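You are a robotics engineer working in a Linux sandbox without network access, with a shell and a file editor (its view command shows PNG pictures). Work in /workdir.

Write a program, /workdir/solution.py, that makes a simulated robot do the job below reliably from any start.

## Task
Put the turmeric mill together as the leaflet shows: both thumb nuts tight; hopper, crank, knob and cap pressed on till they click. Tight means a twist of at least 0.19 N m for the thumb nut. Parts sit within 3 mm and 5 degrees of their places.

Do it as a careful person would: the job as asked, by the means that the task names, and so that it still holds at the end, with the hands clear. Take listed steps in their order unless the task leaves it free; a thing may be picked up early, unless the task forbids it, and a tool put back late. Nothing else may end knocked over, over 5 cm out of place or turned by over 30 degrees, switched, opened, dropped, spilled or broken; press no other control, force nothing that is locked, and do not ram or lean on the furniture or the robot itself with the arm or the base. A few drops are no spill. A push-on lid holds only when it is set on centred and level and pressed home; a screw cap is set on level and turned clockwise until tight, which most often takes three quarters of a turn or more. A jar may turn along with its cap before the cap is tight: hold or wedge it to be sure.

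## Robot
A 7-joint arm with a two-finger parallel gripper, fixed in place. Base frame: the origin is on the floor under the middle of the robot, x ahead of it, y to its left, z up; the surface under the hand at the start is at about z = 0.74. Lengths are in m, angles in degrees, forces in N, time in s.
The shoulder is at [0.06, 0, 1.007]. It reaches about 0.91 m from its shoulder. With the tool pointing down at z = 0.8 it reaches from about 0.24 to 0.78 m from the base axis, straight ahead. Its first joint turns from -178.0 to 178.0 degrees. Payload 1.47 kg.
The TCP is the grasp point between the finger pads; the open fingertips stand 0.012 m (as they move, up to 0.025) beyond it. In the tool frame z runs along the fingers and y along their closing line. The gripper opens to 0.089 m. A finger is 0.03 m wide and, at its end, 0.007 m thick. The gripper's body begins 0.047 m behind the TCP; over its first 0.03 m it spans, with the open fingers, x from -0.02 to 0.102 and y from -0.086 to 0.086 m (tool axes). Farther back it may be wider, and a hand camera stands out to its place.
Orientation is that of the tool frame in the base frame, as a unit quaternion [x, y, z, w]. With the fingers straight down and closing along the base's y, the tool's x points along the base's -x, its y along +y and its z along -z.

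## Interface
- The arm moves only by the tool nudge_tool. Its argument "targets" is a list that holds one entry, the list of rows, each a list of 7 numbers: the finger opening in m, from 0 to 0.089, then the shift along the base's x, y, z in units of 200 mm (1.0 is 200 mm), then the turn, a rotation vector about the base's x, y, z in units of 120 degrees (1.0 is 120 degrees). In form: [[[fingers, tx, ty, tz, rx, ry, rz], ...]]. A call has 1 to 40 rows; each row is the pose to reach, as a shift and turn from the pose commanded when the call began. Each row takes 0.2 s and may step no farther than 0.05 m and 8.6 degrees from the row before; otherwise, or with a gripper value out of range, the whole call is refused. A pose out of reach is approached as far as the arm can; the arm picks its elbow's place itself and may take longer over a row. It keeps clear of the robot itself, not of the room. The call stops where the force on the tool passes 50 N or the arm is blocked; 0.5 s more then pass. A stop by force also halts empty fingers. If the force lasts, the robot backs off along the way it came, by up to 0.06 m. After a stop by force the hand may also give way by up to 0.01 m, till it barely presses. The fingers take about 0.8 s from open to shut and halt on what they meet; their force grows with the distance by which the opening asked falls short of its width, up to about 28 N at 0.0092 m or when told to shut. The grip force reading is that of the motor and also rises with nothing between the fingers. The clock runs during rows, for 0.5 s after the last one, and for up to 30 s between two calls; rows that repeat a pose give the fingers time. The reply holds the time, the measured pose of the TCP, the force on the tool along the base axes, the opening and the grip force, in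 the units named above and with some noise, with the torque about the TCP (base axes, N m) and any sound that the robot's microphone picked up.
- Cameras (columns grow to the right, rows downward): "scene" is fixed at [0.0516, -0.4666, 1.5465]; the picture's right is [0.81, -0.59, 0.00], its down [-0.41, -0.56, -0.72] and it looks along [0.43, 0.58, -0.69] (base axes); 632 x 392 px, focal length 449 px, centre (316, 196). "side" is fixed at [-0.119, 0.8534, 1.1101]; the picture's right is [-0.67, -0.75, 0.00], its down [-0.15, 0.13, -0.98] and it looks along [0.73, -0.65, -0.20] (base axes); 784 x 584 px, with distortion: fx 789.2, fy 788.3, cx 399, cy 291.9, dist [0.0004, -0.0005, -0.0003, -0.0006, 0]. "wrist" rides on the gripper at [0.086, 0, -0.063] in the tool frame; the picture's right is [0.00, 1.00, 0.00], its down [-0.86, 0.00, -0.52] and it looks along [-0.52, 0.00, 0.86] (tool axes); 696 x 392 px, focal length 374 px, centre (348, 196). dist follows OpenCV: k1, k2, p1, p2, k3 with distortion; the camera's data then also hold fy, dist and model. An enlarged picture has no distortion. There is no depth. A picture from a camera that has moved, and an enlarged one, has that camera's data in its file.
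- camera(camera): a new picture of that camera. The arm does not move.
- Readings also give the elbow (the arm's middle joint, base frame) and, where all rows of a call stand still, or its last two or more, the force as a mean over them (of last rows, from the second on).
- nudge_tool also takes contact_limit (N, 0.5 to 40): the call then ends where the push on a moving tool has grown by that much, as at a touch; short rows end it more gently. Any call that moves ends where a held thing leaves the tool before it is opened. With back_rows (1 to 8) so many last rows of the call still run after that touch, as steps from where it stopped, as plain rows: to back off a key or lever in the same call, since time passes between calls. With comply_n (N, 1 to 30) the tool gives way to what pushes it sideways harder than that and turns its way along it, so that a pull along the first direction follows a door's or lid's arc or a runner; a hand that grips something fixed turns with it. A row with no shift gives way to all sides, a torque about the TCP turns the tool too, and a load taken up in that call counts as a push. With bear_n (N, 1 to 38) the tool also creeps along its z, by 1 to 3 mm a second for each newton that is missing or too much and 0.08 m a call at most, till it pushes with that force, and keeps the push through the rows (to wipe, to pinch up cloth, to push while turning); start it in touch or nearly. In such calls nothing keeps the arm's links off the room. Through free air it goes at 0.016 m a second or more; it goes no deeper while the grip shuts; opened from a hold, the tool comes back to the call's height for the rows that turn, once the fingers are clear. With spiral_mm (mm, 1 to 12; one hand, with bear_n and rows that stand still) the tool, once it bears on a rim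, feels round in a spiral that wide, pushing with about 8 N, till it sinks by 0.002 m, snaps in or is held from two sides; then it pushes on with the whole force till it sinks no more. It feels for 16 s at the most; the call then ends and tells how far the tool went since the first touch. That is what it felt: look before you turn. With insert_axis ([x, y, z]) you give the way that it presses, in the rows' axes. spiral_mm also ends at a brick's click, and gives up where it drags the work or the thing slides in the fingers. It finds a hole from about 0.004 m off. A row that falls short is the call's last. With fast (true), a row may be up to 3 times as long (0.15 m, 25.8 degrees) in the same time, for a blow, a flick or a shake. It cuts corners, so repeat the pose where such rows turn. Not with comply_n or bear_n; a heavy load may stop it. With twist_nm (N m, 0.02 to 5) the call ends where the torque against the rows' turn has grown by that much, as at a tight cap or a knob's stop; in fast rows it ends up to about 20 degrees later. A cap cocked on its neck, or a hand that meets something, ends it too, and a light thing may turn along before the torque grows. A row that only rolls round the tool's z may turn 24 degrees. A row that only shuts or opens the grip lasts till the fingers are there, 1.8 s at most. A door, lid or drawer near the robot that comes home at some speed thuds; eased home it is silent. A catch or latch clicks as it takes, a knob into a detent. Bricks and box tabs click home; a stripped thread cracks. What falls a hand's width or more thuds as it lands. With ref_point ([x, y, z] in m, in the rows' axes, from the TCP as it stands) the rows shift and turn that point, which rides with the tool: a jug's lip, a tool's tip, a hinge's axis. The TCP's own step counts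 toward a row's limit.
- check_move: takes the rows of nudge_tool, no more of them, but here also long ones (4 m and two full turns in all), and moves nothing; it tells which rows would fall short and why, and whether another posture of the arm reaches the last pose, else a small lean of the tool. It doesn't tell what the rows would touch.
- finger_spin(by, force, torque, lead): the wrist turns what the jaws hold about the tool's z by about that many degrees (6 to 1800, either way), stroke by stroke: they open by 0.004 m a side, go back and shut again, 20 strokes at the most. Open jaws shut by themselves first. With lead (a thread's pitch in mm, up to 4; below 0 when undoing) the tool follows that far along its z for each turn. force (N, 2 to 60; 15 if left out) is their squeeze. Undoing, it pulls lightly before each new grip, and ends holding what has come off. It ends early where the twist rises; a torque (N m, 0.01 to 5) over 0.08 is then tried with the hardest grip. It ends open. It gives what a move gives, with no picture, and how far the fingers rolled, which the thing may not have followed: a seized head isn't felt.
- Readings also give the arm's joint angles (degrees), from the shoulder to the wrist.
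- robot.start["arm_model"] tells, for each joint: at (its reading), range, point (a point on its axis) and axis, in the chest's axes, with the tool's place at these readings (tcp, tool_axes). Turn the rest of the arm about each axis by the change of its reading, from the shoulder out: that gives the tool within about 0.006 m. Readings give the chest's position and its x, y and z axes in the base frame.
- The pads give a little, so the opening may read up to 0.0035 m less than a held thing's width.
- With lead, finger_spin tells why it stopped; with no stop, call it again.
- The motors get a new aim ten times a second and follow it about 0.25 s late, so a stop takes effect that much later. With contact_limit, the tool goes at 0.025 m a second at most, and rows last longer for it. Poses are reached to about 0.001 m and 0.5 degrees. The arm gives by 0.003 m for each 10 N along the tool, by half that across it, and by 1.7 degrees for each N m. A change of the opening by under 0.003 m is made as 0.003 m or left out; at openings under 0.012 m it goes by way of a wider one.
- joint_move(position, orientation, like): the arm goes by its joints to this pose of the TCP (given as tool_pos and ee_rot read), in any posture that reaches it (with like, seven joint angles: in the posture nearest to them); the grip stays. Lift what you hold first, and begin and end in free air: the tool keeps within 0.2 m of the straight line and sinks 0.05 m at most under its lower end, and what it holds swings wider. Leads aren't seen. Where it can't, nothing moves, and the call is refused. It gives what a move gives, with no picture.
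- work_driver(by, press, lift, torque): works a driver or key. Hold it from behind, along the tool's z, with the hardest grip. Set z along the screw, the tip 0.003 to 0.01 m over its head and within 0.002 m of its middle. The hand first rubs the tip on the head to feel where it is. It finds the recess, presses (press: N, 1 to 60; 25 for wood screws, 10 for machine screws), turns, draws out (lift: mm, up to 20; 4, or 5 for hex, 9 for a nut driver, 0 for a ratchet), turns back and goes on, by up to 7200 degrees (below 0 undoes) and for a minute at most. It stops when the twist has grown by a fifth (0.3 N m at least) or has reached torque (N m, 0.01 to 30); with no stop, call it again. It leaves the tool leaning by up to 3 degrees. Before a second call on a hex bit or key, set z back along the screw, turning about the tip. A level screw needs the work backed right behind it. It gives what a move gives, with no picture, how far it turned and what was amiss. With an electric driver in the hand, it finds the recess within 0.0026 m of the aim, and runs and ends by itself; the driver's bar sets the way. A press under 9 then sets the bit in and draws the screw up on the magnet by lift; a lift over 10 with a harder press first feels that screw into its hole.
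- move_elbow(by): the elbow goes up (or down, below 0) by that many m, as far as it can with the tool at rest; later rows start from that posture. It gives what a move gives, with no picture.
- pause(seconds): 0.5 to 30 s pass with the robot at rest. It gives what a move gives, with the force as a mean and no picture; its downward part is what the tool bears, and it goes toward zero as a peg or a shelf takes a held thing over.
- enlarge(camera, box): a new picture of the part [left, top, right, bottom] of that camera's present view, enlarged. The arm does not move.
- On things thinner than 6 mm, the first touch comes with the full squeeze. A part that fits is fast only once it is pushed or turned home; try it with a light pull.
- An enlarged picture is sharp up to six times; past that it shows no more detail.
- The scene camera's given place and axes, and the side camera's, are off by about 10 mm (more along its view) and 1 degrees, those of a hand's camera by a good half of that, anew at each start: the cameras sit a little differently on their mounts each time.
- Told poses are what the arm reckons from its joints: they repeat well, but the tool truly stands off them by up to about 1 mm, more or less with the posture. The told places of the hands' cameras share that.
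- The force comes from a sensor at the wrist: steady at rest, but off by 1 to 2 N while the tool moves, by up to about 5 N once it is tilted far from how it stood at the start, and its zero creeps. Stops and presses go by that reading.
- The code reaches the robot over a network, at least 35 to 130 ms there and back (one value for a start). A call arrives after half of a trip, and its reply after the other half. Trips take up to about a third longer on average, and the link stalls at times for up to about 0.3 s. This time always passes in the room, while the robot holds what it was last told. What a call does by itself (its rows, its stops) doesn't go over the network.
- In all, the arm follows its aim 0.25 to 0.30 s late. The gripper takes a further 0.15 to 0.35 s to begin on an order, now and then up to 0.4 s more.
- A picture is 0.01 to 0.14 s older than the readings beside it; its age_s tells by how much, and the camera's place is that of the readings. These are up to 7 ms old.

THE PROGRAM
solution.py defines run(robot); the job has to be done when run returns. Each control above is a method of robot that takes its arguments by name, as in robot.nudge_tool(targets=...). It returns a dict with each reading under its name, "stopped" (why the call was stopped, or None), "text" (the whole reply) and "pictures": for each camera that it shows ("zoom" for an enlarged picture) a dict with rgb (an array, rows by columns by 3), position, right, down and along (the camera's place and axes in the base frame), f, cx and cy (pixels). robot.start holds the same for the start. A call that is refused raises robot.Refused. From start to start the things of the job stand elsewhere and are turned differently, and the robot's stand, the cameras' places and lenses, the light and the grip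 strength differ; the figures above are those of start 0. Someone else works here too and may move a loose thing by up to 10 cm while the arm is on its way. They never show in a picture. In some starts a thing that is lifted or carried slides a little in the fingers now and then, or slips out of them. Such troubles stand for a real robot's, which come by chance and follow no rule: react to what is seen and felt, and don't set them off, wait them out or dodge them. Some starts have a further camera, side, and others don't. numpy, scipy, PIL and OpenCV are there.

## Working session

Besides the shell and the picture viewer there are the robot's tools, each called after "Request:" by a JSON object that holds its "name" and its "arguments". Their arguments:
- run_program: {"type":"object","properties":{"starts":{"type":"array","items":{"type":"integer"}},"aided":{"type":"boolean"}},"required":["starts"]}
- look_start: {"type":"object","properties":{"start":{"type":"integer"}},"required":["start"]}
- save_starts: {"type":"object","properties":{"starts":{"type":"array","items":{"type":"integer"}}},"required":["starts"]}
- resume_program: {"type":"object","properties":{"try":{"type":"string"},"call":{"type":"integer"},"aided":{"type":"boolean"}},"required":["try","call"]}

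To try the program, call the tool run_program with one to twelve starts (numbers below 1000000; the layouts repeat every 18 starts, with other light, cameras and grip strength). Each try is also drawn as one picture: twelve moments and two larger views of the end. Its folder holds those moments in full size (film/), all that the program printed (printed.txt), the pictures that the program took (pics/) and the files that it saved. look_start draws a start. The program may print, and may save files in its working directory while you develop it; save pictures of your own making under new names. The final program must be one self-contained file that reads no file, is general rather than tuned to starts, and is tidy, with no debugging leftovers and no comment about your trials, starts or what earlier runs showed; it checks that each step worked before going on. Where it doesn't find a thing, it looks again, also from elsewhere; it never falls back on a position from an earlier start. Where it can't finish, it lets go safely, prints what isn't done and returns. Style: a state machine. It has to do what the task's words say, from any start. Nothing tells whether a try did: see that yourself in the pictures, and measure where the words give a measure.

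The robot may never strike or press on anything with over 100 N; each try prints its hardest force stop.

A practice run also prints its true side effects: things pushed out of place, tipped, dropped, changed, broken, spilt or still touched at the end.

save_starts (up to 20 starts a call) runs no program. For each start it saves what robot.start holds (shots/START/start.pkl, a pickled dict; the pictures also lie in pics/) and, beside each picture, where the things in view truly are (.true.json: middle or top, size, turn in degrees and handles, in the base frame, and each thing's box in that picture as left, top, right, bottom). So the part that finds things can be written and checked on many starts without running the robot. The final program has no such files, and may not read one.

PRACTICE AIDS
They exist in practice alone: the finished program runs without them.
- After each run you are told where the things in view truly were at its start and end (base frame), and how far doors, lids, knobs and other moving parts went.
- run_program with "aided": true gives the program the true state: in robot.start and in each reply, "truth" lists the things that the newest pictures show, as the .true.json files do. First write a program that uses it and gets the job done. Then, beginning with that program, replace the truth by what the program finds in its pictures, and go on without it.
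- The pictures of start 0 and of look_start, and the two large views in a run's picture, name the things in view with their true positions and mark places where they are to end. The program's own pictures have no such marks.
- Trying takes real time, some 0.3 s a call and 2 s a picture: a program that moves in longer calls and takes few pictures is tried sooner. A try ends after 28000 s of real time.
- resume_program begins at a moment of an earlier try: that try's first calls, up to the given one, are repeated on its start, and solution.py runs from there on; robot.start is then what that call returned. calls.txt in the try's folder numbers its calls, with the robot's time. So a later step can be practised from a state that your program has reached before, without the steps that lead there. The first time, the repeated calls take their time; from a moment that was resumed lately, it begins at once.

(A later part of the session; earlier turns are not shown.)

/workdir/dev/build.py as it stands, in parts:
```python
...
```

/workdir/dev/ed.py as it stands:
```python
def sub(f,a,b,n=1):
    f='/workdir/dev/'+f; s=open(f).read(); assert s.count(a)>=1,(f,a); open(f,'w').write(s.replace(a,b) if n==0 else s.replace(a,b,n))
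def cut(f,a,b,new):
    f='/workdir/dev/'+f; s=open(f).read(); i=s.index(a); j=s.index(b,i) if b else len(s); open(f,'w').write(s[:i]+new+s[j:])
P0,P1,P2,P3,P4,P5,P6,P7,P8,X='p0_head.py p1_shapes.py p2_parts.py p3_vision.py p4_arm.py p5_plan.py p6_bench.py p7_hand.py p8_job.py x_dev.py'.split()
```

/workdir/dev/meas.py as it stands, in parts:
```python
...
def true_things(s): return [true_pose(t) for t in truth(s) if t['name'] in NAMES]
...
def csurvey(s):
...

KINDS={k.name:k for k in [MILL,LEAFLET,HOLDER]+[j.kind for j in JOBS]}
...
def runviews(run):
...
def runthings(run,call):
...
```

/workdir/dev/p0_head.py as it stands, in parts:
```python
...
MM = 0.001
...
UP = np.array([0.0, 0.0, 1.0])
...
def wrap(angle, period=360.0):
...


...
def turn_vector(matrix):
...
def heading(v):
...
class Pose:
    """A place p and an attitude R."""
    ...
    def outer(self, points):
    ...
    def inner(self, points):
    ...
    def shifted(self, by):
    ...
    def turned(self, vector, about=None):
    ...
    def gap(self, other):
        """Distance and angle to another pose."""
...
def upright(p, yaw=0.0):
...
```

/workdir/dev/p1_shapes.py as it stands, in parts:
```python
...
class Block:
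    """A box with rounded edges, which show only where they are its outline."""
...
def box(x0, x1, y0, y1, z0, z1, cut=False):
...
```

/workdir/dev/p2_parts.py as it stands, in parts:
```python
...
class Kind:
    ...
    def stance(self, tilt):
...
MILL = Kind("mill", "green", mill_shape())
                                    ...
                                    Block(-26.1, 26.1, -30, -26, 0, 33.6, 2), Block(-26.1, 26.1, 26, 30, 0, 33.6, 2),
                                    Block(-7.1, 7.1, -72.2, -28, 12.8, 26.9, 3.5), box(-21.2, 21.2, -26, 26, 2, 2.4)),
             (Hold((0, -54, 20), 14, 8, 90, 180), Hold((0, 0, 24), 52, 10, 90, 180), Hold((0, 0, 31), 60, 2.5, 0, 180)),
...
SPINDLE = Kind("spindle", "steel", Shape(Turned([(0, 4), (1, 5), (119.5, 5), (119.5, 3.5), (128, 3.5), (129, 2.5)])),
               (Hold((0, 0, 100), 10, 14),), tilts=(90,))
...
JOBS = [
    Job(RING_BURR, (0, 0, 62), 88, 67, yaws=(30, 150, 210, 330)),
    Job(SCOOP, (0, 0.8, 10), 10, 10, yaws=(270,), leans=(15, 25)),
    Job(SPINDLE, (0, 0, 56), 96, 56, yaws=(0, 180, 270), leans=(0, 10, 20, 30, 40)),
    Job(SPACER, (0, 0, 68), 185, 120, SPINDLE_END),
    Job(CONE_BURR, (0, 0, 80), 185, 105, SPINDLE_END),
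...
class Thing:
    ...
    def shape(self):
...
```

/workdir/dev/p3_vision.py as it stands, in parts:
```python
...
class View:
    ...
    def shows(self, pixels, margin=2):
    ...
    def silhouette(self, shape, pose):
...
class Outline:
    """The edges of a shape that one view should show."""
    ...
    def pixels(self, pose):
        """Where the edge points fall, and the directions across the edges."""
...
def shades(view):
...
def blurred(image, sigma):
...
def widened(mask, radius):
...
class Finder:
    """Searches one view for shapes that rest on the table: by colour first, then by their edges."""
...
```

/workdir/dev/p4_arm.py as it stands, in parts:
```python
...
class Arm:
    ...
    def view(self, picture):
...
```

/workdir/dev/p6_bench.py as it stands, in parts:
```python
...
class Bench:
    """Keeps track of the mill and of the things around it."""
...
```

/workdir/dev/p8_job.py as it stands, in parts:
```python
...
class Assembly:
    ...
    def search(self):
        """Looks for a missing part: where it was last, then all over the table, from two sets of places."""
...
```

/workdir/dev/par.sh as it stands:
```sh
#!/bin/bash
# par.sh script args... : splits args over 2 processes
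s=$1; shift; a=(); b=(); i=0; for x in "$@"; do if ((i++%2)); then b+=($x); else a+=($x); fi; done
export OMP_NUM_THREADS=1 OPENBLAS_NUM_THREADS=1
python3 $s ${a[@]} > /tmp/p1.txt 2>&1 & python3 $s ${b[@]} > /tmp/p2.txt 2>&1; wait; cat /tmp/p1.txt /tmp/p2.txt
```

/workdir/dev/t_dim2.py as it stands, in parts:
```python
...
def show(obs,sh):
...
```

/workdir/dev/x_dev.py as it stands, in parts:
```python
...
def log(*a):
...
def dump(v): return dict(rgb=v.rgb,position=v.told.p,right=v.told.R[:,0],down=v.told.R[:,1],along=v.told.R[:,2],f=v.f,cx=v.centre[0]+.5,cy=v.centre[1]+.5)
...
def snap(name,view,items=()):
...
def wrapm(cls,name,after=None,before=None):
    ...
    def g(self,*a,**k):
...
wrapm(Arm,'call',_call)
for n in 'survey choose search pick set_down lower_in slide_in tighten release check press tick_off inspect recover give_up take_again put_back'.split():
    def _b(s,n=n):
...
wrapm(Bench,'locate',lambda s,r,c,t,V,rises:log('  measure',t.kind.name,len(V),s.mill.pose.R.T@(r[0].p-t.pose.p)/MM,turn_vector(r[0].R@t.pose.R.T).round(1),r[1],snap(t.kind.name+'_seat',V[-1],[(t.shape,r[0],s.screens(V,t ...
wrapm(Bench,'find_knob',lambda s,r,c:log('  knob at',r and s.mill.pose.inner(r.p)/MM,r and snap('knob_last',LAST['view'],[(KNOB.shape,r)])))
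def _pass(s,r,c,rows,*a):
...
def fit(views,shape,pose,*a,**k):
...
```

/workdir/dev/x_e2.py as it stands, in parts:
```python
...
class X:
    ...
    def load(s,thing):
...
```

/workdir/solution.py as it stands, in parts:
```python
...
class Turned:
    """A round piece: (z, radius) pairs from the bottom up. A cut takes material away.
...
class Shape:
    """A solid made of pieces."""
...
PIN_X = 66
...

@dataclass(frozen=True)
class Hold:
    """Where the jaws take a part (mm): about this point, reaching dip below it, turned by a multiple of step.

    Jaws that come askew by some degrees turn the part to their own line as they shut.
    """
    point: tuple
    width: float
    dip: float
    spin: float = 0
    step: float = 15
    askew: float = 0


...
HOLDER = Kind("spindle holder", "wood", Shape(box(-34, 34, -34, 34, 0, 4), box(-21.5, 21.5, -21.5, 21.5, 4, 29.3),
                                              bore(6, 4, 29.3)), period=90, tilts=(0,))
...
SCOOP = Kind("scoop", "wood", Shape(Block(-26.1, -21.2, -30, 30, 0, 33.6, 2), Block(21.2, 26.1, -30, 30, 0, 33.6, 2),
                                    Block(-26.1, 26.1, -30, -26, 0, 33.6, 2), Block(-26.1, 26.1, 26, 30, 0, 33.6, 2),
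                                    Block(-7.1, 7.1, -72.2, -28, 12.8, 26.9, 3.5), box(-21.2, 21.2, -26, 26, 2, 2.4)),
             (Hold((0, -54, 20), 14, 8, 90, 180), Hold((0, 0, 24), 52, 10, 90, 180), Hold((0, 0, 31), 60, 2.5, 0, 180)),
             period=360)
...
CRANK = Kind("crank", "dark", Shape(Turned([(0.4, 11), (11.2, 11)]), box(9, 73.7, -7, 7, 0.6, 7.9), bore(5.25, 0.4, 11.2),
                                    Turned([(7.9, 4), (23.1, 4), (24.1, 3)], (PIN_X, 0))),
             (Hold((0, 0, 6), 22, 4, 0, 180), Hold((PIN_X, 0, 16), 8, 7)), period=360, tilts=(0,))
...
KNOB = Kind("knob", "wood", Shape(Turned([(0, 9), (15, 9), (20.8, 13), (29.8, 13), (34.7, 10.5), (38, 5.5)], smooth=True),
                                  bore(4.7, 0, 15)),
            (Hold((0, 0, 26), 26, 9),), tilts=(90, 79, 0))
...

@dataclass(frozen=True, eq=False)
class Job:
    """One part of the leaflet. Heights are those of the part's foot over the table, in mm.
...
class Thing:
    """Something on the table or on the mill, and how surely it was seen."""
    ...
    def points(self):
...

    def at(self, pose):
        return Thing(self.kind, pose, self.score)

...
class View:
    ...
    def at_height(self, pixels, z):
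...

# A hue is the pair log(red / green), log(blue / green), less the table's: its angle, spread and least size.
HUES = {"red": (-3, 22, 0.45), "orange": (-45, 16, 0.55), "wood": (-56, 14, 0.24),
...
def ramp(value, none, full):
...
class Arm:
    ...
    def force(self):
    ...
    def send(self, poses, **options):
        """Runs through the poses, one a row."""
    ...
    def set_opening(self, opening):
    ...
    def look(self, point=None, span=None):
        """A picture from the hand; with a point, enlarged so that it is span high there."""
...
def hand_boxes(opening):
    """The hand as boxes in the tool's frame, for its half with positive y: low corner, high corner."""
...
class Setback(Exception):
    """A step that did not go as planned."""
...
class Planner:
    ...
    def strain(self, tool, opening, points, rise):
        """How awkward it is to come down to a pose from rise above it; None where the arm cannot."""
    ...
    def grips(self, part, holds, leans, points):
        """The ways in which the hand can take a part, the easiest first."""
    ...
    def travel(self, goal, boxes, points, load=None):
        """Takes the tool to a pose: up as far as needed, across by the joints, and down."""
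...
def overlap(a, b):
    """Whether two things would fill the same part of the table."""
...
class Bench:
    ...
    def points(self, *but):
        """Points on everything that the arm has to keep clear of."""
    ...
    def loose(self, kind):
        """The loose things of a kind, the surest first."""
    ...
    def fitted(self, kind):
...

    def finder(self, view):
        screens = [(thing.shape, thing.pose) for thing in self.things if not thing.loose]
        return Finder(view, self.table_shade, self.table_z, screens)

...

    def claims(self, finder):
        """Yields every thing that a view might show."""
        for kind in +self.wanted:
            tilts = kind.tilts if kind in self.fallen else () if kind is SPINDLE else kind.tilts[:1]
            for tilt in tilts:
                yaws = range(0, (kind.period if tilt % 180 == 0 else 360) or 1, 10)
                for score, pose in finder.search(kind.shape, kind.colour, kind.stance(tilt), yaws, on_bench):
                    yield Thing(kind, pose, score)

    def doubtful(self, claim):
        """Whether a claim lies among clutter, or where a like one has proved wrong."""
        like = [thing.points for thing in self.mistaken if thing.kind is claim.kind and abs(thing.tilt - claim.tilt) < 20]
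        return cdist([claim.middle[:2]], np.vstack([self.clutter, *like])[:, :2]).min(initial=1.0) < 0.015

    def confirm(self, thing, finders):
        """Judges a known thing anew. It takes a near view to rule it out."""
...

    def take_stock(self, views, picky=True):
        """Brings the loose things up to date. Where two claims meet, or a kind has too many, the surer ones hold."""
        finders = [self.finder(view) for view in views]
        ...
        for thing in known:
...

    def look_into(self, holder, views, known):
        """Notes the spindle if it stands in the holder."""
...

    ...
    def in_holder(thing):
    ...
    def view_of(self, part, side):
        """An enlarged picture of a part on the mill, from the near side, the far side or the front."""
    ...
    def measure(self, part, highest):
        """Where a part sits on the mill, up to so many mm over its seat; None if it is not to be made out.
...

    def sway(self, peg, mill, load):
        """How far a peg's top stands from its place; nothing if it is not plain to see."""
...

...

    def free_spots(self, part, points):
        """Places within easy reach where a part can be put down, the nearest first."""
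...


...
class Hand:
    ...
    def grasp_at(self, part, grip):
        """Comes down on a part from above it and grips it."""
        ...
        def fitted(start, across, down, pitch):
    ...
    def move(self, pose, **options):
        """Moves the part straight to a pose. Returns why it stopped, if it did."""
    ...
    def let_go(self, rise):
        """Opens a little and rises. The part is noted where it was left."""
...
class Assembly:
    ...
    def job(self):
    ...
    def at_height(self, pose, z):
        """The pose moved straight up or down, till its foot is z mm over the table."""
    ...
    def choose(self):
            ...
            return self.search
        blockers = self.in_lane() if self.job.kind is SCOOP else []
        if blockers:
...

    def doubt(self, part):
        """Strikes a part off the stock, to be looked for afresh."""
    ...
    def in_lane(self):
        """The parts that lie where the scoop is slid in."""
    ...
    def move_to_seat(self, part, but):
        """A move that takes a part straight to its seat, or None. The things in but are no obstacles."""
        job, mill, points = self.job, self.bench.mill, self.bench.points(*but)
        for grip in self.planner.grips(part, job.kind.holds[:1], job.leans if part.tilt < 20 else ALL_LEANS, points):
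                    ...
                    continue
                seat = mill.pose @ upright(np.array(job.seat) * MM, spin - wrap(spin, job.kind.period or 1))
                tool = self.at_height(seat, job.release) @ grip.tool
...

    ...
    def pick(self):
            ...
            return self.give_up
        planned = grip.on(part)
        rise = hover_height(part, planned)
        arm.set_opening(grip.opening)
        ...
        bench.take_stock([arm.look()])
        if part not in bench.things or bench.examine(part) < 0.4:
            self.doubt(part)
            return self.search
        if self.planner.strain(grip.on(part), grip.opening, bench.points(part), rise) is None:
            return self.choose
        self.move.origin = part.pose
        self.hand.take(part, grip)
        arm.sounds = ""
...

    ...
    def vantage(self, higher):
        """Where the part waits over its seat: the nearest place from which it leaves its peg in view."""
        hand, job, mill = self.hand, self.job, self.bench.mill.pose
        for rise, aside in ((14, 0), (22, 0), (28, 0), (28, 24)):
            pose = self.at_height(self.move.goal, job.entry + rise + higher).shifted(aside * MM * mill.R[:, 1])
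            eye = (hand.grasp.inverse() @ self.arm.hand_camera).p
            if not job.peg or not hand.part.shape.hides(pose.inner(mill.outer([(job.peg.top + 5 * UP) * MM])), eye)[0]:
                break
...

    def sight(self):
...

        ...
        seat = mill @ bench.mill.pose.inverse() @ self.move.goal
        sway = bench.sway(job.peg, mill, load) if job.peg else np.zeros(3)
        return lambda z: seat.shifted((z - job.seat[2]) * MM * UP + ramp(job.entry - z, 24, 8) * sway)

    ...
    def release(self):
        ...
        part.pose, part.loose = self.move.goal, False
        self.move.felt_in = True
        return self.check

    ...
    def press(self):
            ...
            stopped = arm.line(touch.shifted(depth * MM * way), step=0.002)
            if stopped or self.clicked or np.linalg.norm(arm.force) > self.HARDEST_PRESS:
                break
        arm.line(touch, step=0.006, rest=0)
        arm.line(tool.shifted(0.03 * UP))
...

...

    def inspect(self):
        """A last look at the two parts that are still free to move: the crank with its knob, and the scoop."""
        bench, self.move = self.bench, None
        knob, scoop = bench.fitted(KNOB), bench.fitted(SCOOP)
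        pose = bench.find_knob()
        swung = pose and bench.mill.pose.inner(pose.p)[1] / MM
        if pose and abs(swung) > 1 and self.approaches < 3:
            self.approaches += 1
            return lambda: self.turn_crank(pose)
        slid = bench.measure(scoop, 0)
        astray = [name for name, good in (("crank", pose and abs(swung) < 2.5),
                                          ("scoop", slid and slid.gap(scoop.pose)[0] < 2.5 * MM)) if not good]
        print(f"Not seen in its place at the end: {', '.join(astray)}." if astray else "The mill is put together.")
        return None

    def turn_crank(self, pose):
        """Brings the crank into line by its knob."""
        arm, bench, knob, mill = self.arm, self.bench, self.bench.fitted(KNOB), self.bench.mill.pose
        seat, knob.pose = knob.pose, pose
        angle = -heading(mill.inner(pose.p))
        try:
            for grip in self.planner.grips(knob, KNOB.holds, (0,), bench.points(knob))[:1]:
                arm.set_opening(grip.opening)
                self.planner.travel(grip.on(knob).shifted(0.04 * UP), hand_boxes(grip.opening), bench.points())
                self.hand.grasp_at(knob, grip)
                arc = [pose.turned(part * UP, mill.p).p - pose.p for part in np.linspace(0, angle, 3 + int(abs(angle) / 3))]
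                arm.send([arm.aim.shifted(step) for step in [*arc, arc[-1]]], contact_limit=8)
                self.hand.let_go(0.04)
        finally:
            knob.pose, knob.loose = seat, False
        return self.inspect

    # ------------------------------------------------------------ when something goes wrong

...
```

```bash
cd /workdir; python3 - <<'E'
exec(open('/workdir/dev/ed.py').read())
sub(P2,"""Block(-7.1, 7.1, -72.2, -28, 12.8, 26.9, 3.5), box(-21.2, 21.2, -26, 26, 2, 2.4)),""","""Block(-26.1, 26.1, -30, 30, 0, 2.3, 1.1), box(-21.2, 21.2, -26, 26, 2, 2.4),
                                    Block(-7.1, 7.1, -72.2, -28, 12.8, 26.9, 3.5)),""")
E
cat > dev/t_rec.py <<'E'
exec(open('/workdir/dev/meas.py').read())
def ridges(v):
    gx,gy=(cv2.Sobel(v.tones,-1,*w,scale=1/8) for w in((1,0),(0,1)))
    slope=np.sqrt((gx*gx+gy*gy).sum(2))
    s=np.clip(slope-2*Outline.NOISE,0,None)
    return s/(s+Outline.CLEAR)
def recall(F,R,shape,pose):
    o=Outline(F.view,shape,pose,F.screens,count=200)
    if len(o.P)<5: return 0
    m=np.zeros(R.shape,np.uint8); u=np.int32(np.round(o.pixels(pose)[0])); u=u[F.view.shows(u,0)]; m[u[:,1],u[:,0]]=1
    near=widened(m,max(3,1.5*MM/o.pixel)); w=R*F.view.silhouette(shape,pose)*F.free
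    return (w*near).sum()/max(w.sum(),1e-6)
rows=[]
for s in map(int,sys.argv[1:]):
    V=csurvey(s)[:6]
    shade=np.median(np.vstack([shades(v)[60:260:4,150:550:4].reshape(-1,3) for v in V]),0)
    a=pickle.load(open(f'/workdir/dev/fix{s}.pkl','rb')); scr=[(MILL.shape,Pose(*a[:2]))]
    T=true_things(s); best={}
    for v in V:
        F=Finder(v,shade,.7405,scr); R=ridges(v)
        for kind in {j.kind for j in JOBS}-{SPINDLE}:
            for tilt in kind.tilts:
                yaws=range(0,(kind.period if tilt%180==0 else 360) or 1,10)
                for sc,p in F.search(kind.shape,kind.colour,kind.stance(tilt),yaws,on_bench):
                    if sc<.2: continue
                    m=p.outer(kind.shape.middle)
                    d,k=min((np.linalg.norm((m-q.outer(KINDS[n].shape.middle))[:2]),k) for k,(n,q) in enumerate(T))
                    on=T[k][0] if d<.012+KINDS[T[k][0]].shape.size/3 else 'other'
                    rows.append((s,kind.name,tilt,on,k if on!='other' else -1,d,sc,recall(F,R,kind.shape,p)))
    pickle.dump([r for r in rows if r[0]==s],open(f'/tmp/rec{s}.pkl','wb'))
E
time dev/par.sh dev/t_rec.py 0 1 2 3 4 6 7 9 12 15
cat > dev/t_rec2.py <<'E'
import pickle,glob,numpy as np,collections
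R=[r for f in glob.glob('/tmp/rec*.pkl') for r in pickle.load(open(f,'rb'))]
first={'knob':90}
for name,f in (('plain',lambda s,r:s),('recall',lambda s,r:s*r)):
    print(name)
    for kind in sorted({r[1] for r in R}):
        G=collections.defaultdict(dict)
        for s,k,t,on,i,d,sc,rc in R:
            if on==kind: key=(k,t) if not(k==kind and t==first.get(k,0)) else 'true'; G[s,i][key]=max(G[s,i].get(key,0),f(sc,rc))
        tr=[g.get('true',0) for g in G.values()]
        mar=sorted((round(g.get('true',0)-max([v for k,v in g.items() if k!='true'],default=0),2),max([(v,k) for k,v in g.items() if k!='true'],default=(0,''))[1]) for g in G.values())
        oth=sorted([round(f(sc,rc),2) for s,k,t,on,i,d,sc,rc in R if k==kind and on=='other'])[-1:]
        print('  ',kind[:9].ljust(9),'true min/med',round(min(tr),2),round(np.median(tr),2),'other',[float(o) for o in oth],'margins',[(float(a),b) for a,b in mar[:3]])
E
python3 dev/t_rec2.py
```

```text
plain
   auger     true min/med 0.5 0.61 other [0.57] margins [(0.02, ('auger', 90)), (0.03, ('auger', 90)), (0.03, ('auger', 90))]
   bridge    true min/med 0.72 0.83 other [] margins [(0.33, ('thumb nut', 90)), (0.37, ('thumb nut', 90)), (0.39, ('thumb nut', 90))]
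   bush      true min/med 0.71 0.79 other [0.7] margins [(0.14, ('bush', 67)), (0.15, ('bush', 67)), (0.18, ('bush', 67))]
   cap       true min/med 0.64 0.78 other [0.76] margins [(-0.05, ('cap', 90)), (0.01, ('cap', 90)), (0.04, ('cap', 90))]
   cone burr true min/med 0.44 0.64 other [0.59] margins [(0.0, ('cone burr', 180)), (-0.0, ('thumb nut', 45)), (0.0, ('thumb nut', 180))]
   crank     true min/med 0.57 0.68 other [0.38] margins [(-0.02, ('cone burr', 99)), (0.01, ('cone burr', 99)), (0.11, ('cone burr', 99))]
   fineness  true min/med 0.46 0.63 other [0.65] margins [(0.11, ('fineness ring', 90)), (0.17, ('fineness ring', 90)), (0.18, ('fineness ring', 90))]
   hopper    true min/med 0.57 0.76 other [] margins [(0.09, ('spacer', 90)), (0.14, ('bush', 67)), (0.15, ('spacer', 90))]
   knob      true min/med 0.71 0.83 other [0.66] margins [(-0.08, ('knob', 79)), (-0.07, ('knob', 79)), (-0.06, ('knob', 79))]
   ring burr true min/med 0.75 0.85 other [0.53] margins [(-0.01, ('ring burr', 180)), (0.0, ('ring burr', 180)), (-0.0, ('ring burr', 180))]
   scoop     true min/med 0.63 0.76 other [0.53] margins [(-0.08, ('scoop', 180)), (-0.04, ('scoop', 180)), (-0.01, ('scoop', 180))]
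   spacer    true min/med 0.51 0.59 other [0.7] margins [(-0.13, ('spacer', 90)), (-0.11, ('spacer', 90)), (-0.05, ('spacer', 90))]
   thumb nut true min/med 0.68 0.77 other [0.67] margins [(0.05, ('cone burr', 180)), (0.06, ('cone burr', 180)), (0.06, ('thumb nut', 45))]
recall
   auger     true min/med 0.5 0.59 other [0.49000000953674316] margins [(0.04, ('auger', 90)), (0.09000000357627869, ('auger', 90)), (0.10999999940395355, ('auger', 90))]
   bridge    true min/med 0.66 0.77 other [] margins [(0.2800000011920929, ('thumb nut', 90)), (0.3199999928474426, ('thumb nut', 90)), (0.34, ('thumb nut', 90))]
   bush      true min/med 0.71 0.78 other [0.6899999976158142] margins [(0.14000000059604645, ('bush', 67)), (0.1599999964237213, ('bush', 67)), (0.18000000715255737, ('bush', 67))]
   cap       true min/med 0.45 0.64 other [0.6100000143051147] margins [(-0.10999999940395355, ('cap', 90)), (-0.019999999552965164, ('cap', 180)), (-0.009999999776482582, ('cap', 180))]
   cone burr true min/med 0.43 0.61 other [0.5799999833106995] margins [(-0.009999999776482582, ('cone burr', 180)), (0.0, ('thumb nut', 180)), (0.019999999552965164, ('cone burr', 180))]
   crank     true min/med 0.54 0.66 other [0.33000001311302185] margins [(-0.029999999329447746, ('cone burr', 99)), (0.009999999776482582, ('cone burr', 99)), (0.11999999731779099, ('cone burr', 180))]
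   fineness  true min/med 0.46 0.63 other [0.5199999809265137] margins [(0.17000000178813934, ('fineness ring', 90)), (0.23000000417232513, ('fineness ring', 90)), (0.26, ('fineness ring', 90))]
   hopper    true min/med 0.45 0.6 other [] margins [(0.0, ('ring burr', 180)), (0.05999999865889549, ('bush', 67)), (0.05999999865889549, ('thumb nut', 45))]
   knob      true min/med 0.43 0.54 other [0.33000001311302185] margins [(-0.03999999910593033, ('knob', 79)), (-0.009999999776482582, ('knob', 79)), (-0.009999999776482582, ('knob', 79))]
   ring burr true min/med 0.67 0.73 other [0.3799999952316284] margins [(0.0, ('ring burr', 180)), (-0.0, ('ring burr', 180)), (0.0, ('ring burr', 180))]
   scoop     true min/med 0.4 0.48 other [0.2] margins [(-0.11999999731779099, ('spacer', 90)), (-0.09000000357627869, ('bush', 90)), (-0.07999999821186066, ('spacer', 90))]
   spacer    true min/med 0.51 0.59 other [0.6000000238418579] margins [(-0.019999999552965164, ('spacer', 90)), (0.009999999776482582, ('spacer', 90)), (0.009999999776482582, ('spacer', 90))]
   thumb nut true min/med 0.64 0.76 other [0.6399999856948853] margins [(0.029999999329447746, ('cone burr', 180)), (0.05999999865889549, ('cone burr', 180)), (0.05999999865889549, ('cone burr', 180))]
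real	7m58.088s
user	15m33.951s
sys	0m0.505s
```

```bash
cd /workdir; python3 - <<'E'
exec(open('/workdir/dev/ed.py').read())
# --- explained edges
sub(P3,'''# A hue is the pair''','''def explained(view, shape, pose, screens):
    """The share of the picture's edges within a shape's silhouette that the shape accounts for."""
    outline = Outline(view, shape, pose, screens, count=200)
    drawn = np.zeros(view.extent[::-1], np.uint8)
    columns, rows = np.int32(np.round(outline.pixels(pose)[0])).T
    drawn[rows, columns] = 1
    slope = np.sqrt(sum(cv2.Sobel(view.tones, -1, *way, scale=1 / 8) ** 2 for way in ((1, 0), (0, 1))).sum(2))
    edges = ramp(slope, 2 * Outline.NOISE, 2 * Outline.CLEAR) * view.silhouette(shape, pose)
    for screen in (view.fingers, *screens):
        edges *= 1 - view.silhouette(*screen)
    return float(((edges * widened(drawn, max(3, MM / outline.pixel))).sum() + 1) / (edges.sum() + 1))


# A hue is the pair''')
cut(P6,'    def claims(self, finder):','    def doubtful','''    def claims(self, finder, kinds, within=on_bench):
        """Yields every thing of these kinds that a view might show."""
        for kind in kinds:
            tilts = kind.tilts if kind in self.fallen else () if kind is SPINDLE else kind.tilts[:1]
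            for tilt in tilts:
                yaws = range(0, (kind.period if tilt % 180 == 0 else 360) or 1, 10)
                for score, pose in finder.search(kind.shape, kind.colour, kind.stance(tilt), yaws, within):
                    yield Thing(kind, pose, score)

''')
cut(P6,'    def take_stock(','    def look_into','''    def agreeing(self, claims, known):
        """The claims that go together best: no two meet, and only the surest may be more than are wanted."""
        worth = {claim: (claim.score + 0.1 * (claim in known)) ** 3 for claim in claims
                 if claim.score > self.LEAST_SCORE and not overlap(claim, self.mill)}
        meet = lru_cache(maxsize=None)(overlap)

        def taken(chosen, first, surplus_score):
            for claim in sorted(worth, key=lambda thing: (thing.kind is not first, -worth[thing])):
                surplus = sum(thing.kind is claim.kind for thing in chosen) >= self.wanted[claim.kind]
                if (claim.score > surplus_score or not surplus) and not any(meet(claim, thing) for thing in chosen):
                    chosen.append(claim)
            return chosen

        choices = [taken([], first, math.inf) for first in (None, *+self.wanted)]
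        return taken(max(choices, key=lambda chosen: sum(map(worth.get, chosen))), None, self.SURE_SCORE)

    def take_stock(self, views, picky=True):
        """Brings the loose things up to date."""
        finders = [self.finder(view) for view in views]
        known = [thing for thing in self.things if thing.loose and not self.in_holder(thing)]
        spindles = [thing for thing in self.things if self.in_holder(thing)]
        for thing in known:
            self.confirm(thing, finders)
        claims = [claim for finder in finders for claim in self.claims(finder, +self.wanted)
                  if claim.score > self.SURE_SCORE or not (picky and self.doubtful(claim))]
        self.things = [thing for thing in self.things if not thing.loose]
        for thing in self.agreeing(known + claims, known):
            self.things.append(thing)
            self.clutter = self.clutter[cdist(self.clutter[:, :2], thing.points[::8, :2]).min(1) > 0.025]
        if self.wanted[SPINDLE]:
            for holder in self.loose(HOLDER):
                self.look_into(holder, views, spindles)

''')
cut(P6,'    def sway(','    def free_spots','''    def sway(self, peg, top, load):
        """How far a peg's top stands from its place; nothing if it is not plain to see."""
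        view = self.arm.look(top - 0.01 * UP, 0.06)
        screens = [*self.screens([view], self.fitted(peg.owner)), load]
        found = [(0.5, 0, np.zeros(3))]
        for x, y in itertools.product(np.arange(-peg.play, peg.play + 1, 2.5) * MM, repeat=2):
            pose, support = fit([view], peg.shape, Pose(top + [x, y, 0]), (2, 2, 0, 0, 0, 0), (2, 1.2, 0.7, 0.5), screens)
            if support > 0.5 and Outline(view, peg.shape, pose, screens).share > 0.55:
                found.append((support - 8 * np.linalg.norm(pose.p - top), len(found), pose.p - top))
        return max(found)[2]

    def follow_crank(self, part):
        """Finds where on its circle the crank, or the knob on it, stands. Tells whether it was seen."""
        view, axis = self.view_of(part, 0), self.mill.pose.p
        for angles in (range(-6, 7, 3), range(-45, 46, 3), range(-180, 180, 3)):
            screens = self.screens([view], part, self.fitted(CRANK))
            poses = [part.pose.turned(angle * UP, axis) for angle in angles]
            fits = [fit([view], part.shape, pose, (2, 2, 0, 0, 0, 2 * part.turns), screens=screens) for pose in poses
                    if Outline(view, part.shape, pose, screens).share > 0.5]
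            pose, support = max(fits, key=lambda result: result[1], default=(None, 0))
            if support > 0.52:
                part.pose = pose
                return True
            view = self.arm.look()
        return False

    def examine(self, thing):
        """Fits a thing at rest in an enlarged picture, in every stance if it has fallen. Returns the support."""
        shape, middle = thing.shape, thing.middle
        view = self.arm.look(middle, 1.3 * shape.size + 0.02)
        screens, tip = self.screens([view], thing), 2 * self.in_holder(thing)
        rivals = self.claims(self.finder(view), {thing.kind} & self.fallen,
                             lambda point: np.linalg.norm(point - middle) < shape.size / 2 + 0.01 and not tip)
        fits = [fit([view], shape, claim.pose, (5, 5, 0.3, tip, tip, 5 * claim.turns), screens=screens)
                for claim in (thing, *rivals)]
        merits = [support * explained(view, shape, pose, screens) for pose, support in fits]
        thing.pose, support = fits[0 if merits[0] > 0.92 * max(merits) else np.argmax(merits)]
        return support

''')
sub(P6,'''    def finder(self, view):''','''    def nearest(self, part):
        """The loose thing of a part's kind that lies where the part lay, or None."""
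        return next((thing for thing in self.loose(part.kind) if thing is part or overlap(thing, part)), None)

    def seat(self, job):
        """A part's place on the mill. That of the knob goes round with the crank."""
        if job.kind is KNOB:
            crank = self.fitted(CRANK).pose
            return upright([*crank.outer([PIN_X * MM, 0, 0])[:2], self.table_z + job.seat[2] * MM], self.mill.pose.yaw)
        return self.mill.pose @ Pose(np.array(job.seat) * MM)

    def finder(self, view):''')
cut(P2,'@dataclass(frozen=True)\nclass Peg','@dataclass(frozen=True, eq=False)\nclass Job','''@dataclass(frozen=True)
class Peg:
    """The end of a part that others are slipped over, and how far it may stand from its place (mm)."""
    owner: Kind
    shape: Shape
    play: float


SPINDLE_END = Peg(SPINDLE, Shape(Turned([(-15, 5), (-9.5, 5), (-9.5, 3.5), (-1, 3.5), (0, 2.5)])), 7.5)
CRANK_PIN = Peg(CRANK, Shape(Turned([(-16.2, 4), (-1, 4), (0, 3)])), 2.5)


''')
# --- job
sub(P8,'''        blockers = self.in_lane()''','''        if self.job.kind is KNOB and not self.bench.follow_crank(self.bench.fitted(CRANK)):
            raise Setback("the crank is not to be made out")
        blockers = self.in_lane()''')
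sub(P8,"job, mill, points = self.job, self.bench.mill, self.bench.points(*but)","job, points = self.job, self.bench.points(*but)")
sub(P8,"seat = mill.pose @ upright(np.array(job.seat) * MM, spin - wrap(spin, job.kind.period or 1))","seat = self.bench.seat(job) @ upright(np.zeros(3), spin - wrap(spin, job.kind.period or 1))")
sub(P8,'''        if part not in bench.things or bench.examine(part) < 0.4:
            self.doubt(part)
            return self.search
        if self.planner.strain(grip.on(part), grip.opening, bench.points(part), rise) is None:
            return self.choose
        self.move.origin = part.pose
''','''        found = bench.nearest(part)
        if found is None or bench.examine(found) < 0.4:
            self.doubt(found or part)
            return self.search
        part = self.move.part = found
        part.pose = part.like(expected)
        if np.any(np.array(part.pose.gap(expected)) > (0.015, 12)):
            return self.choose
        if self.planner.strain(grip.on(part), grip.opening, bench.points(part), rise) is None:
            return self.choose
        self.move.origin = part.pose
''')
sub(P8,"        planned = grip.on(part)\n","        expected, planned = part.pose, grip.on(part)\n")
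sub(P2,'''    def at(self, pose):''','''    def like(self, other):
        """Of the poses in which it would look the same, the one that is turned most like another."""
        spin = turn_vector(self.pose.R.T @ other.R)[2]
        return self.pose @ upright(np.zeros(3), spin - wrap(spin, self.kind.period or 1))

    def at(self, pose):''')
sub(P8,'''        hand, job, mill = self.hand, self.job, self.bench.mill.pose
        for rise''','''        hand, job, mill = self.hand, self.job, self.bench.mill.pose
        top = self.at_height(self.move.goal, job.entry + 5).p
        for rise''')
sub(P8,"pose.inner(mill.outer([(job.peg.top + 5 * UP) * MM]))","pose.inner([top])")
sub(P8,"bench.sway(job.peg, mill, load)","bench.sway(job.peg, self.at_height(seat, job.entry).p, load)")
sub(P8,'''        self.move.felt_in = True
''','''        self.move.felt_in = "thud" not in self.arm.sounds
''')
sub(P8,'''            if stopped or self.clicked or np.linalg.norm(arm.force) > self.HARDEST_PRESS:
                break
''','''            self.move.felt_in = depth < 9 or arm.force[2] > 3
            if stopped or self.clicked or np.linalg.norm(arm.force) > self.HARDEST_PRESS or not self.move.felt_in:
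                break
''')
cut(P8,'    def inspect(self):','    # ------------------------------------------------------------ when something','''    def inspect(self):
        """A last look at the two parts that are still free to move: the crank with its knob, and the scoop."""
        bench, self.move = self.bench, None
        knob, scoop = bench.fitted(KNOB), bench.fitted(SCOOP)
        seen = bench.follow_crank(knob)
        swung = abs(heading(bench.mill.pose.inner(knob.pose.p)))
        if seen and swung > 1 and self.approaches < 3:
            self.approaches += 1
            return self.turn_crank
        slid = bench.measure(scoop, 0)
        astray = [name for name, good in (("crank", seen and swung < 2.2),
                                          ("scoop", slid and slid.gap(scoop.pose)[0] < 2.5 * MM)) if not good]
        print(f"Not seen in its place at the end: {', '.join(astray)}." if astray else "The mill is put together.")
        return None

    def turn_crank(self):
        """Brings the crank into line by its knob."""
        arm, bench, mill = self.arm, self.bench, self.bench.mill.pose
        knob, crank = bench.fitted(KNOB), bench.fitted(CRANK)
        angle = -heading(mill.inner(knob.pose.p))
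        arc = [knob.pose.turned(gone * UP, mill.p).p - knob.pose.p for gone in np.linspace(0, angle, 3 + int(abs(angle) / 3))]
        for grip in self.planner.grips(knob, KNOB.holds, (0,), bench.points(knob))[:1]:
            arm.set_opening(grip.opening)
            self.planner.travel(grip.on(knob).shifted(0.04 * UP), hand_boxes(grip.opening), bench.points())
            self.hand.grasp_at(knob, grip)
            arm.send([arm.aim.shifted(step) for step in [*arc, arc[-1]]], contact_limit=8)
            self.hand.let_go(0.04)
            knob.loose, crank.pose = False, upright(crank.pose.p, mill.yaw)
        return self.inspect

''')
sub(X,"wrapm(Bench,'find_knob',lambda s,r,c:log('  knob at',r and s.mill.pose.inner(r.p)/MM,r and snap('knob_last',LAST['view'],[(KNOB.shape,r)])))",
"wrapm(Bench,'follow_crank',lambda s,r,c,t:log('  follow',t.kind.name,r,s.mill.pose.inner(t.pose.p)/MM,t.pose.yaw-s.mill.pose.yaw,snap('follow',LAST['view'],[(t.shape,t.pose)])))")
sub(X,"take_again put_back'","take_again put_back turn_crank'")
E
sed -n 30,103p dev/p0_head.py; python3 dev/build.py dev/x_dev.py; python3 -c "
exec(open('solution.py').read())"; dev/par.sh dev/t_stock.py 0 1 2 3 4 6 7 9 12 15
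```

```text
def wrap(angle, period=360.0):
    return (angle + period / 2) % period - period / 2


def turn(vector):
    """The rotation matrix of a rotation vector in degrees."""
    return Rotation.from_rotvec(np.asarray(vector, float), degrees=True).as_matrix()


def turn_vector(matrix):
    return Rotation.from_matrix(matrix).as_rotvec(degrees=True)


def heading(v):
    return math.degrees(math.atan2(v[1], v[0]))


def level(angle):
    """The level unit vector with this heading."""
    return np.array([math.cos(math.radians(angle)), math.sin(math.radians(angle)), 0.0])


def angle_between(a, b):
    return math.degrees(math.atan2(np.linalg.norm(np.cross(a, b)), np.dot(a, b)))


class Pose:
    """A place p and an attitude R."""

    def __init__(self, p=(0, 0, 0), R=None):
        self.p = np.array(p, float)
        self.R = np.eye(3) if R is None else np.array(R, float)

    def __matmul__(self, other):
        return Pose(self.p + self.R @ other.p, self.R @ other.R)

    def inverse(self):
        return Pose(-self.R.T @ self.p, self.R.T)

    def outer(self, points):
        return np.asarray(points) @ self.R.T + self.p

    def inner(self, points):
        return (np.asarray(points) - self.p) @ self.R

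    def shifted(self, by):
        return Pose(self.p + by, self.R)

    def turned(self, vector, about=None):
        about = self.p if about is None else about
        R = turn(vector)
        return Pose(about + R @ (self.p - about), R @ self.R)

    def towards(self, other, share):
        step = turn_vector(other.R @ self.R.T)
        return Pose(self.p + share * (other.p - self.p), turn(share * step) @ self.R)

    def gap(self, other):
        """Distance and angle to another pose."""
        return np.linalg.norm(other.p - self.p), np.linalg.norm(turn_vector(other.R @ self.R.T))

    @property
    def axis(self):
        return self.R[:, 2]

    @property
    def yaw(self):
        return heading(self.R[:, 0])


def upright(p, yaw=0.0):
    return Pose(p, turn([0, 0, yaw]))

0 15 15 815 bridge 0.93 knob 0.90 ring b 0.86 hopper 0.84 bush 0.83 thumb  0.82 cap 0.79 thumb  0.78 scoop 0.78 finene 0.77 cone b 0.70 crank 0.70 spacer 0.69 auger 0.62 spindl 0.66
2 13 15 1939 scoop 0.85 knob 0.84 cap 0.83 bridge 0.80 ring b 0.80 bush 0.78 crank 0.75 thumb  0.73 cone b 0.71 thumb  0.70 hopper 0.67 spacer 0.59 auger 0.57 finene 0.56 spindl 0.64
4 15 15 1698 cap 0.95 bridge 0.89 ring b 0.86 bush 0.84 knob 0.82 scoop 0.80 thumb  0.80 spacer 0.72 hopper 0.70 finene 0.69 auger 0.68 thumb  0.68 cone b 0.62 crank 0.57 spindl 0.79
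7 12 15 1536 scoop 0.65 ring b 0.88 thumb  0.82 thumb  0.80 bridge 0.79 bush 0.77 knob 0.76 cap 0.72 hopper 0.72 crank 0.71 auger 0.65 cone b 0.65 finene 0.60 spacer 0.55 spindl 0.73
12 13 15 1043 bridge 0.90 ring b 0.85 knob 0.84 hopper 0.81 bush 0.79 thumb  0.76 thumb  0.76 scoop 0.74 cap 0.71 auger 0.70 cone b 0.68 crank 0.66 finene 0.63 spacer 0.54 spindl 0.69
1 14 15 973 thumb  0.75 ring b 0.75 bush 0.74 cap 0.73 bridge 0.72 knob 0.71 thumb  0.69 scoop 0.68 crank 0.63 hopper 0.57 spacer 0.51 auger 0.50 cone b 0.48 finene 0.46 spindl 0.59
3 16 15 3350 ring b 0.89 bush 0.86 bridge 0.85 cap 0.84 thumb  0.81 hopper 0.81 crank 0.79 scoop 0.78 knob 0.78 thumb  0.75 spacer 0.72 finene 0.64 cone b 0.63 auger 0.51 spindl 0.67
6 13 15 2420 knob 0.88 ring b 0.82 thumb  0.77 thumb  0.77 bridge 0.73 bush 0.71 spacer 0.66 hopper 0.65 cap 0.64 finene 0.63 scoop 0.63 auger 0.60 crank 0.60 cone b 0.44 spindl 0.74
9 11 15 1777 cap 0.92 ring b 0.87 hopper 0.81 knob 0.80 thumb  0.77 thumb  0.75 bush 0.75 finene 0.74 scoop 0.73 bridge 0.72 auger 0.70 crank 0.62 cone b 0.62 spacer 0.56 spindl 0.69
15 12 15 507 bridge 0.89 thumb  0.86 ring b 0.84 knob 0.84 bush 0.82 scoop 0.80 hopper 0.80 crank 0.77 thumb  0.76 cap 0.76 cone b 0.76 auger 0.61 spacer 0.60 finene 0.57 spindl 0.71
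```

```bash
cd /workdir; cat > dev/t_exam.py <<'E'
exec(open('/workdir/dev/meas.py').read())
import re,time
for run in sys.argv[1:]:
    V=runviews(run); L=open(f'/workdir/runs/{run}/log.txt').read(); out=[]
    for m in list(re.finditer(r'== pick (.*) #(\d+) t \S+ \[(.*?)\] tilt (\d+)[^=]*?found',L))[:(3 if run=='025_start7' else 99)]:
        name,N,p=m[1],int(m[2]),np.array(eval(m[3]))
        if name=='spindle': continue
        things,st=runthings(run,N); b=Bench(None,None); b.things=things; b.mill=b.fitted(MILL); b.table_z=st['z']; b.table_shade=st['shade']
        t=min(b.loose(KINDS[name]),key=lambda t:np.linalg.norm(t.pose.p-p)); v=V[[c for c in V.calls if c>N][1]]; b.fallen={t.kind}
        sh,mid=t.shape,t.middle; scr=b.screens([v],t); t0=time.time()
        R=[t,*b.claims(b.finder(v),[t.kind],lambda q:np.linalg.norm(q-mid)<sh.size/2+.01)]
        F=[fit([v],sh,c.pose,(5,5,.3,0,0,5*c.turns),screens=scr) for c in R]
        M=[(round(c.tilt),s,explained(v,sh,p,scr)) for c,(p,s) in zip(R,F)]
        other=max([x for x in M if abs(x[0]-M[0][0])>5],key=lambda x:x[1]*x[2],default=(0,0,0))
        same=max([x[1]*x[2] for x in M[1:] if abs(x[0]-M[0][0])<5],default=0)
        out.append(f"{name[:6]}{M[0][0]} {M[0][1]:.2f}*{M[0][2]:.2f}({same:.2f})|{other[0]}:{other[1]*other[2]:.2f}"+('!!' if other[1]*other[2]>.85*M[0][1]*M[0][2] else ''))
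    print(run,'  '.join(out),flush=True)
E
time dev/par.sh dev/t_exam.py 025_start7 025_start3 025_start9 025_start8 025_start4 025_start6
```

```text
025_start7 ring b0 0.93*0.51(0.48)|180:0.48!!  scoop180 0.70*0.20(0.14)|0:0.21!!  scoop90 0.45*0.45(0.12)|0:0.06
025_start9 ring b0 0.94*0.94(0.89)|180:0.89!!  crank0 0.70*0.74(0.16)|0:0.00  scoop0 0.75*0.39(0.16)|180:0.11  spacer0 0.86*0.96(0.83)|90:0.25  cone b0 0.87*0.83(0.72)|99:0.14  cone b0 0.78*0.84(0.66)|99:0.11  auger0 0.65*0.56(0.37)|90:0.18  hopper0 0.71*0.83(0.59)|76:0.06  bridge0 0.65*0.83(0.54)|0:0.00  bush0 0.93*0.91(0.85)|90:0.32  thumb 0 0.74*0.85(0.63)|180:0.39  thumb 0 0.85*0.84(0.71)|180:0.34  thumb 0 0.84*0.83(0.70)|180:0.32  finene0 0.57*0.81(0.48)|90:0.06  crank0 0.74*0.70(0.25)|0:0.00  cap0 0.83*0.67(0.55)|90:0.31  knob90 0.95*0.92(0.87)|79:0.58  knob0 0.92*0.75(0.69)|79:0.14
025_start4 ring b0 0.94*0.47(0.44)|180:0.44!!  scoop0 0.69*0.27(0.10)|180:0.07  scoop0 0.71*0.31(0.17)|180:0.14  spacer0 0.87*0.80(0.70)|90:0.31  cone b0 0.87*0.67(0.58)|99:0.20  auger0 0.71*0.53(0.37)|90:0.27  hopper0 0.71*0.49(0.35)|76:0.10  bridge0 0.65*0.54(0.46)|0:0.00  bridge0 0.81*0.74(0.60)|0:0.00  bush0 0.93*0.78(0.73)|90:0.35  thumb 0 0.85*0.66(0.56)|180:0.32  thumb 0 0.88*0.64(0.57)|180:0.37  thumb 0 0.84*0.52(0.44)|180:0.37  finene0 0.78*0.75(0.59)|90:0.09  crank0 0.73*0.67(0.36)|0:0.00  cap0 0.90*0.46(0.42)|180:0.35  knob90 0.85*0.56(0.48)|79:0.28  knob90 0.96*0.53(0.51)|79:0.35  knob0 0.93*0.48(0.45)|90:0.19
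025_start3 ring b0 0.91*0.48(0.44)|180:0.44!!  scoop0 0.66*0.31(0.20)|180:0.14  spacer0 0.88*0.85(0.75)|90:0.31  cone b0 0.81*0.62(0.50)|99:0.15  auger0 0.67*0.52(0.35)|90:0.21  hopper0 0.72*0.49(0.35)|180:0.09  bridge0 0.61*0.62(0.38)|0:0.00  bush0 0.94*0.78(0.73)|90:0.38  thumb 0 0.86*0.62(0.53)|180:0.37  thumb 0 0.86*0.63(0.55)|180:0.36  finene0 0.70*0.65(0.45)|90:0.08  crank0 0.75*0.78(0.42)|0:0.00  crank0 0.67*0.64(0.19)|0:0.00  cap0 0.87*0.46(0.41)|180:0.38!!  knob90 0.90*0.43(0.39)|79:0.29  knob90 0.89*0.40(0.36)|79:0.25  knob0 0.92*0.63(0.59)|79:0.15
025_start8 ring b0 0.93*0.86(0.81)|180:0.81!!  crank0 0.40*0.61(0.35)|0:0.00  crank0 0.52*0.68(0.51)|0:0.00  scoop0 0.77*0.37(0.29)|180:0.16  spacer0 0.88*0.95(0.84)|90:0.31  cone b0 0.86*0.84(0.72)|99:0.16  auger0 0.67*0.62(0.43)|90:0.28  hopper0 0.69*0.72(0.50)|76:0.09  bridge0 0.64*0.79(0.51)|0:0.00  bush0 0.93*0.91(0.85)|90:0.30  thumb 0 0.86*0.84(0.72)|180:0.35  thumb 0 0.82*0.84(0.69)|180:0.32  finene0 0.78*0.77(0.60)|90:0.06  crank0 0.57*0.75(0.42)|0:0.00  cap0 0.90*0.71(0.64)|90:0.41  knob90 0.92*0.57(0.53)|79:0.35  knob0 0.92*0.77(0.71)|90:0.16
025_start6 ring b0 0.91*0.40(0.36)|180:0.36!!  bridge0 0.70*0.55(0.38)|0:0.00  scoop0 0.64*0.26(0.18)|180:0.11  spacer0 0.87*0.82(0.71)|90:0.26  cone b0 0.82*0.66(0.54)|99:0.16  auger0 0.72*0.57(0.42)|90:0.25  hopper0 0.79*0.42(0.34)|180:0.10  hopper0 0.69*0.47(0.32)|180:0.09  bridge0 0.60*0.55(0.33)|0:0.00  bush0 0.95*0.70(0.67)|90:0.37  thumb 0 0.78*0.50(0.39)|180:0.30  thumb 0 0.82*0.55(0.45)|180:0.35  thumb 0 0.78*0.45(0.35)|180:0.33!!  thumb 0 0.85*0.58(0.49)|180:0.39  finene0 0.61*0.64(0.39)|90:0.10  crank0 0.69*0.64(0.22)|0:0.00  cap0 0.85*0.42(0.36)|180:0.34!!  knob90 0.96*0.61(0.58)|79:0.41  knob0 0.86*0.50(0.43)|90:0.16
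real	0m25.187s
user	0m46.368s
sys	0m0.560s
```

```bash
cd /workdir; python3 - <<'E'
exec(open('/workdir/dev/ed.py').read())
sub(P3,'''    slope = np.sqrt(sum(cv2.Sobel(view.tones, -1, *way, scale=1 / 8) ** 2 for way in ((1, 0), (0, 1))).sum(2))
    edges = ramp(slope, 2 * Outline.NOISE, 2 * Outline.CLEAR) * view.silhouette(shape, pose)''','''    tones = blurred(view.tones, 1.5)
    slope = np.sqrt(sum(cv2.Sobel(tones, -1, *way, scale=1 / 8) ** 2 for way in ((1, 0), (0, 1))).sum(2))
    edges = ramp(slope, 0.022, 0.05) * view.silhouette(shape, pose)''')
sub(P3,"max(3, MM / outline.pixel)","max(4, MM / outline.pixel)")
E
dev/par.sh dev/t_exam.py 025_start7 025_start6 025_start3 | cut -c1-900; python3 dev/build.py dev/x_dev.py
```

```text
025_start7 ring b0 0.93*0.89(0.83)|180:0.83!!  scoop180 0.70*0.26(0.18)|0:0.28!!  scoop90 0.45*0.57(0.15)|0:0.07
025_start3 ring b0 0.91*0.88(0.80)|180:0.80!!  scoop0 0.66*0.42(0.28)|180:0.20  spacer0 0.88*0.94(0.83)|90:0.31  cone b0 0.81*0.81(0.66)|99:0.17  auger0 0.67*0.56(0.37)|90:0.22  hopper0 0.72*0.78(0.56)|76:0.11  bridge0 0.61*0.86(0.52)|0:0.00  bush0 0.94*0.92(0.86)|90:0.39  thumb 0 0.86*0.83(0.71)|180:0.43  thumb 0 0.86*0.85(0.73)|180:0.43  finene0 0.70*0.70(0.49)|90:0.08  crank0 0.75*0.90(0.50)|0:0.00  crank0 0.67*0.74(0.25)|0:0.00  cap0 0.87*0.62(0.55)|180:0.42  knob90 0.90*0.45(0.41)|79:0.30  knob90 0.89*0.48(0.43)|79:0.31  knob0 0.92*0.73(0.68)|79:0.17
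025_start6 ring b0 0.91*0.75(0.68)|180:0.68!!  bridge0 0.70*0.86(0.60)|0:0.00  scoop0 0.64*0.37(0.25)|180:0.16  spacer0 0.87*0.92(0.80)|90:0.29  cone b0 0.82*0.82(0.67)|99:0.17  auger0 0.72*0.66(0.48)|90:0.27  hopper0 0.79*0.77(0.61)|180:0.13  hopper0 0.69*0.81(0.56)|180:0.13  bridge0 0.60*0.81(0.48)|0:0.00  bush0 0.95*0.90(0.86)|90:0.40  thumb 0 0.78*0.83(0.65)|180:0.34  thumb 0 0.82*0.82(0.67)|180:0.43  thumb 0 0.78*0.90(0.71)|180:0.53  thumb 0 0.85*0.84(0.72)|180:0.47  finene0 0.61*0.73(0.44)|90:0.10  crank0 0.69*0.77(0.30)|0:0.00  cap0 0.85*0.64(0.55)|180:0.39  knob90 0.96*0.70(0.67)|79:0.47  knob0 0.86*0.71(0.62)|90:0.21
```

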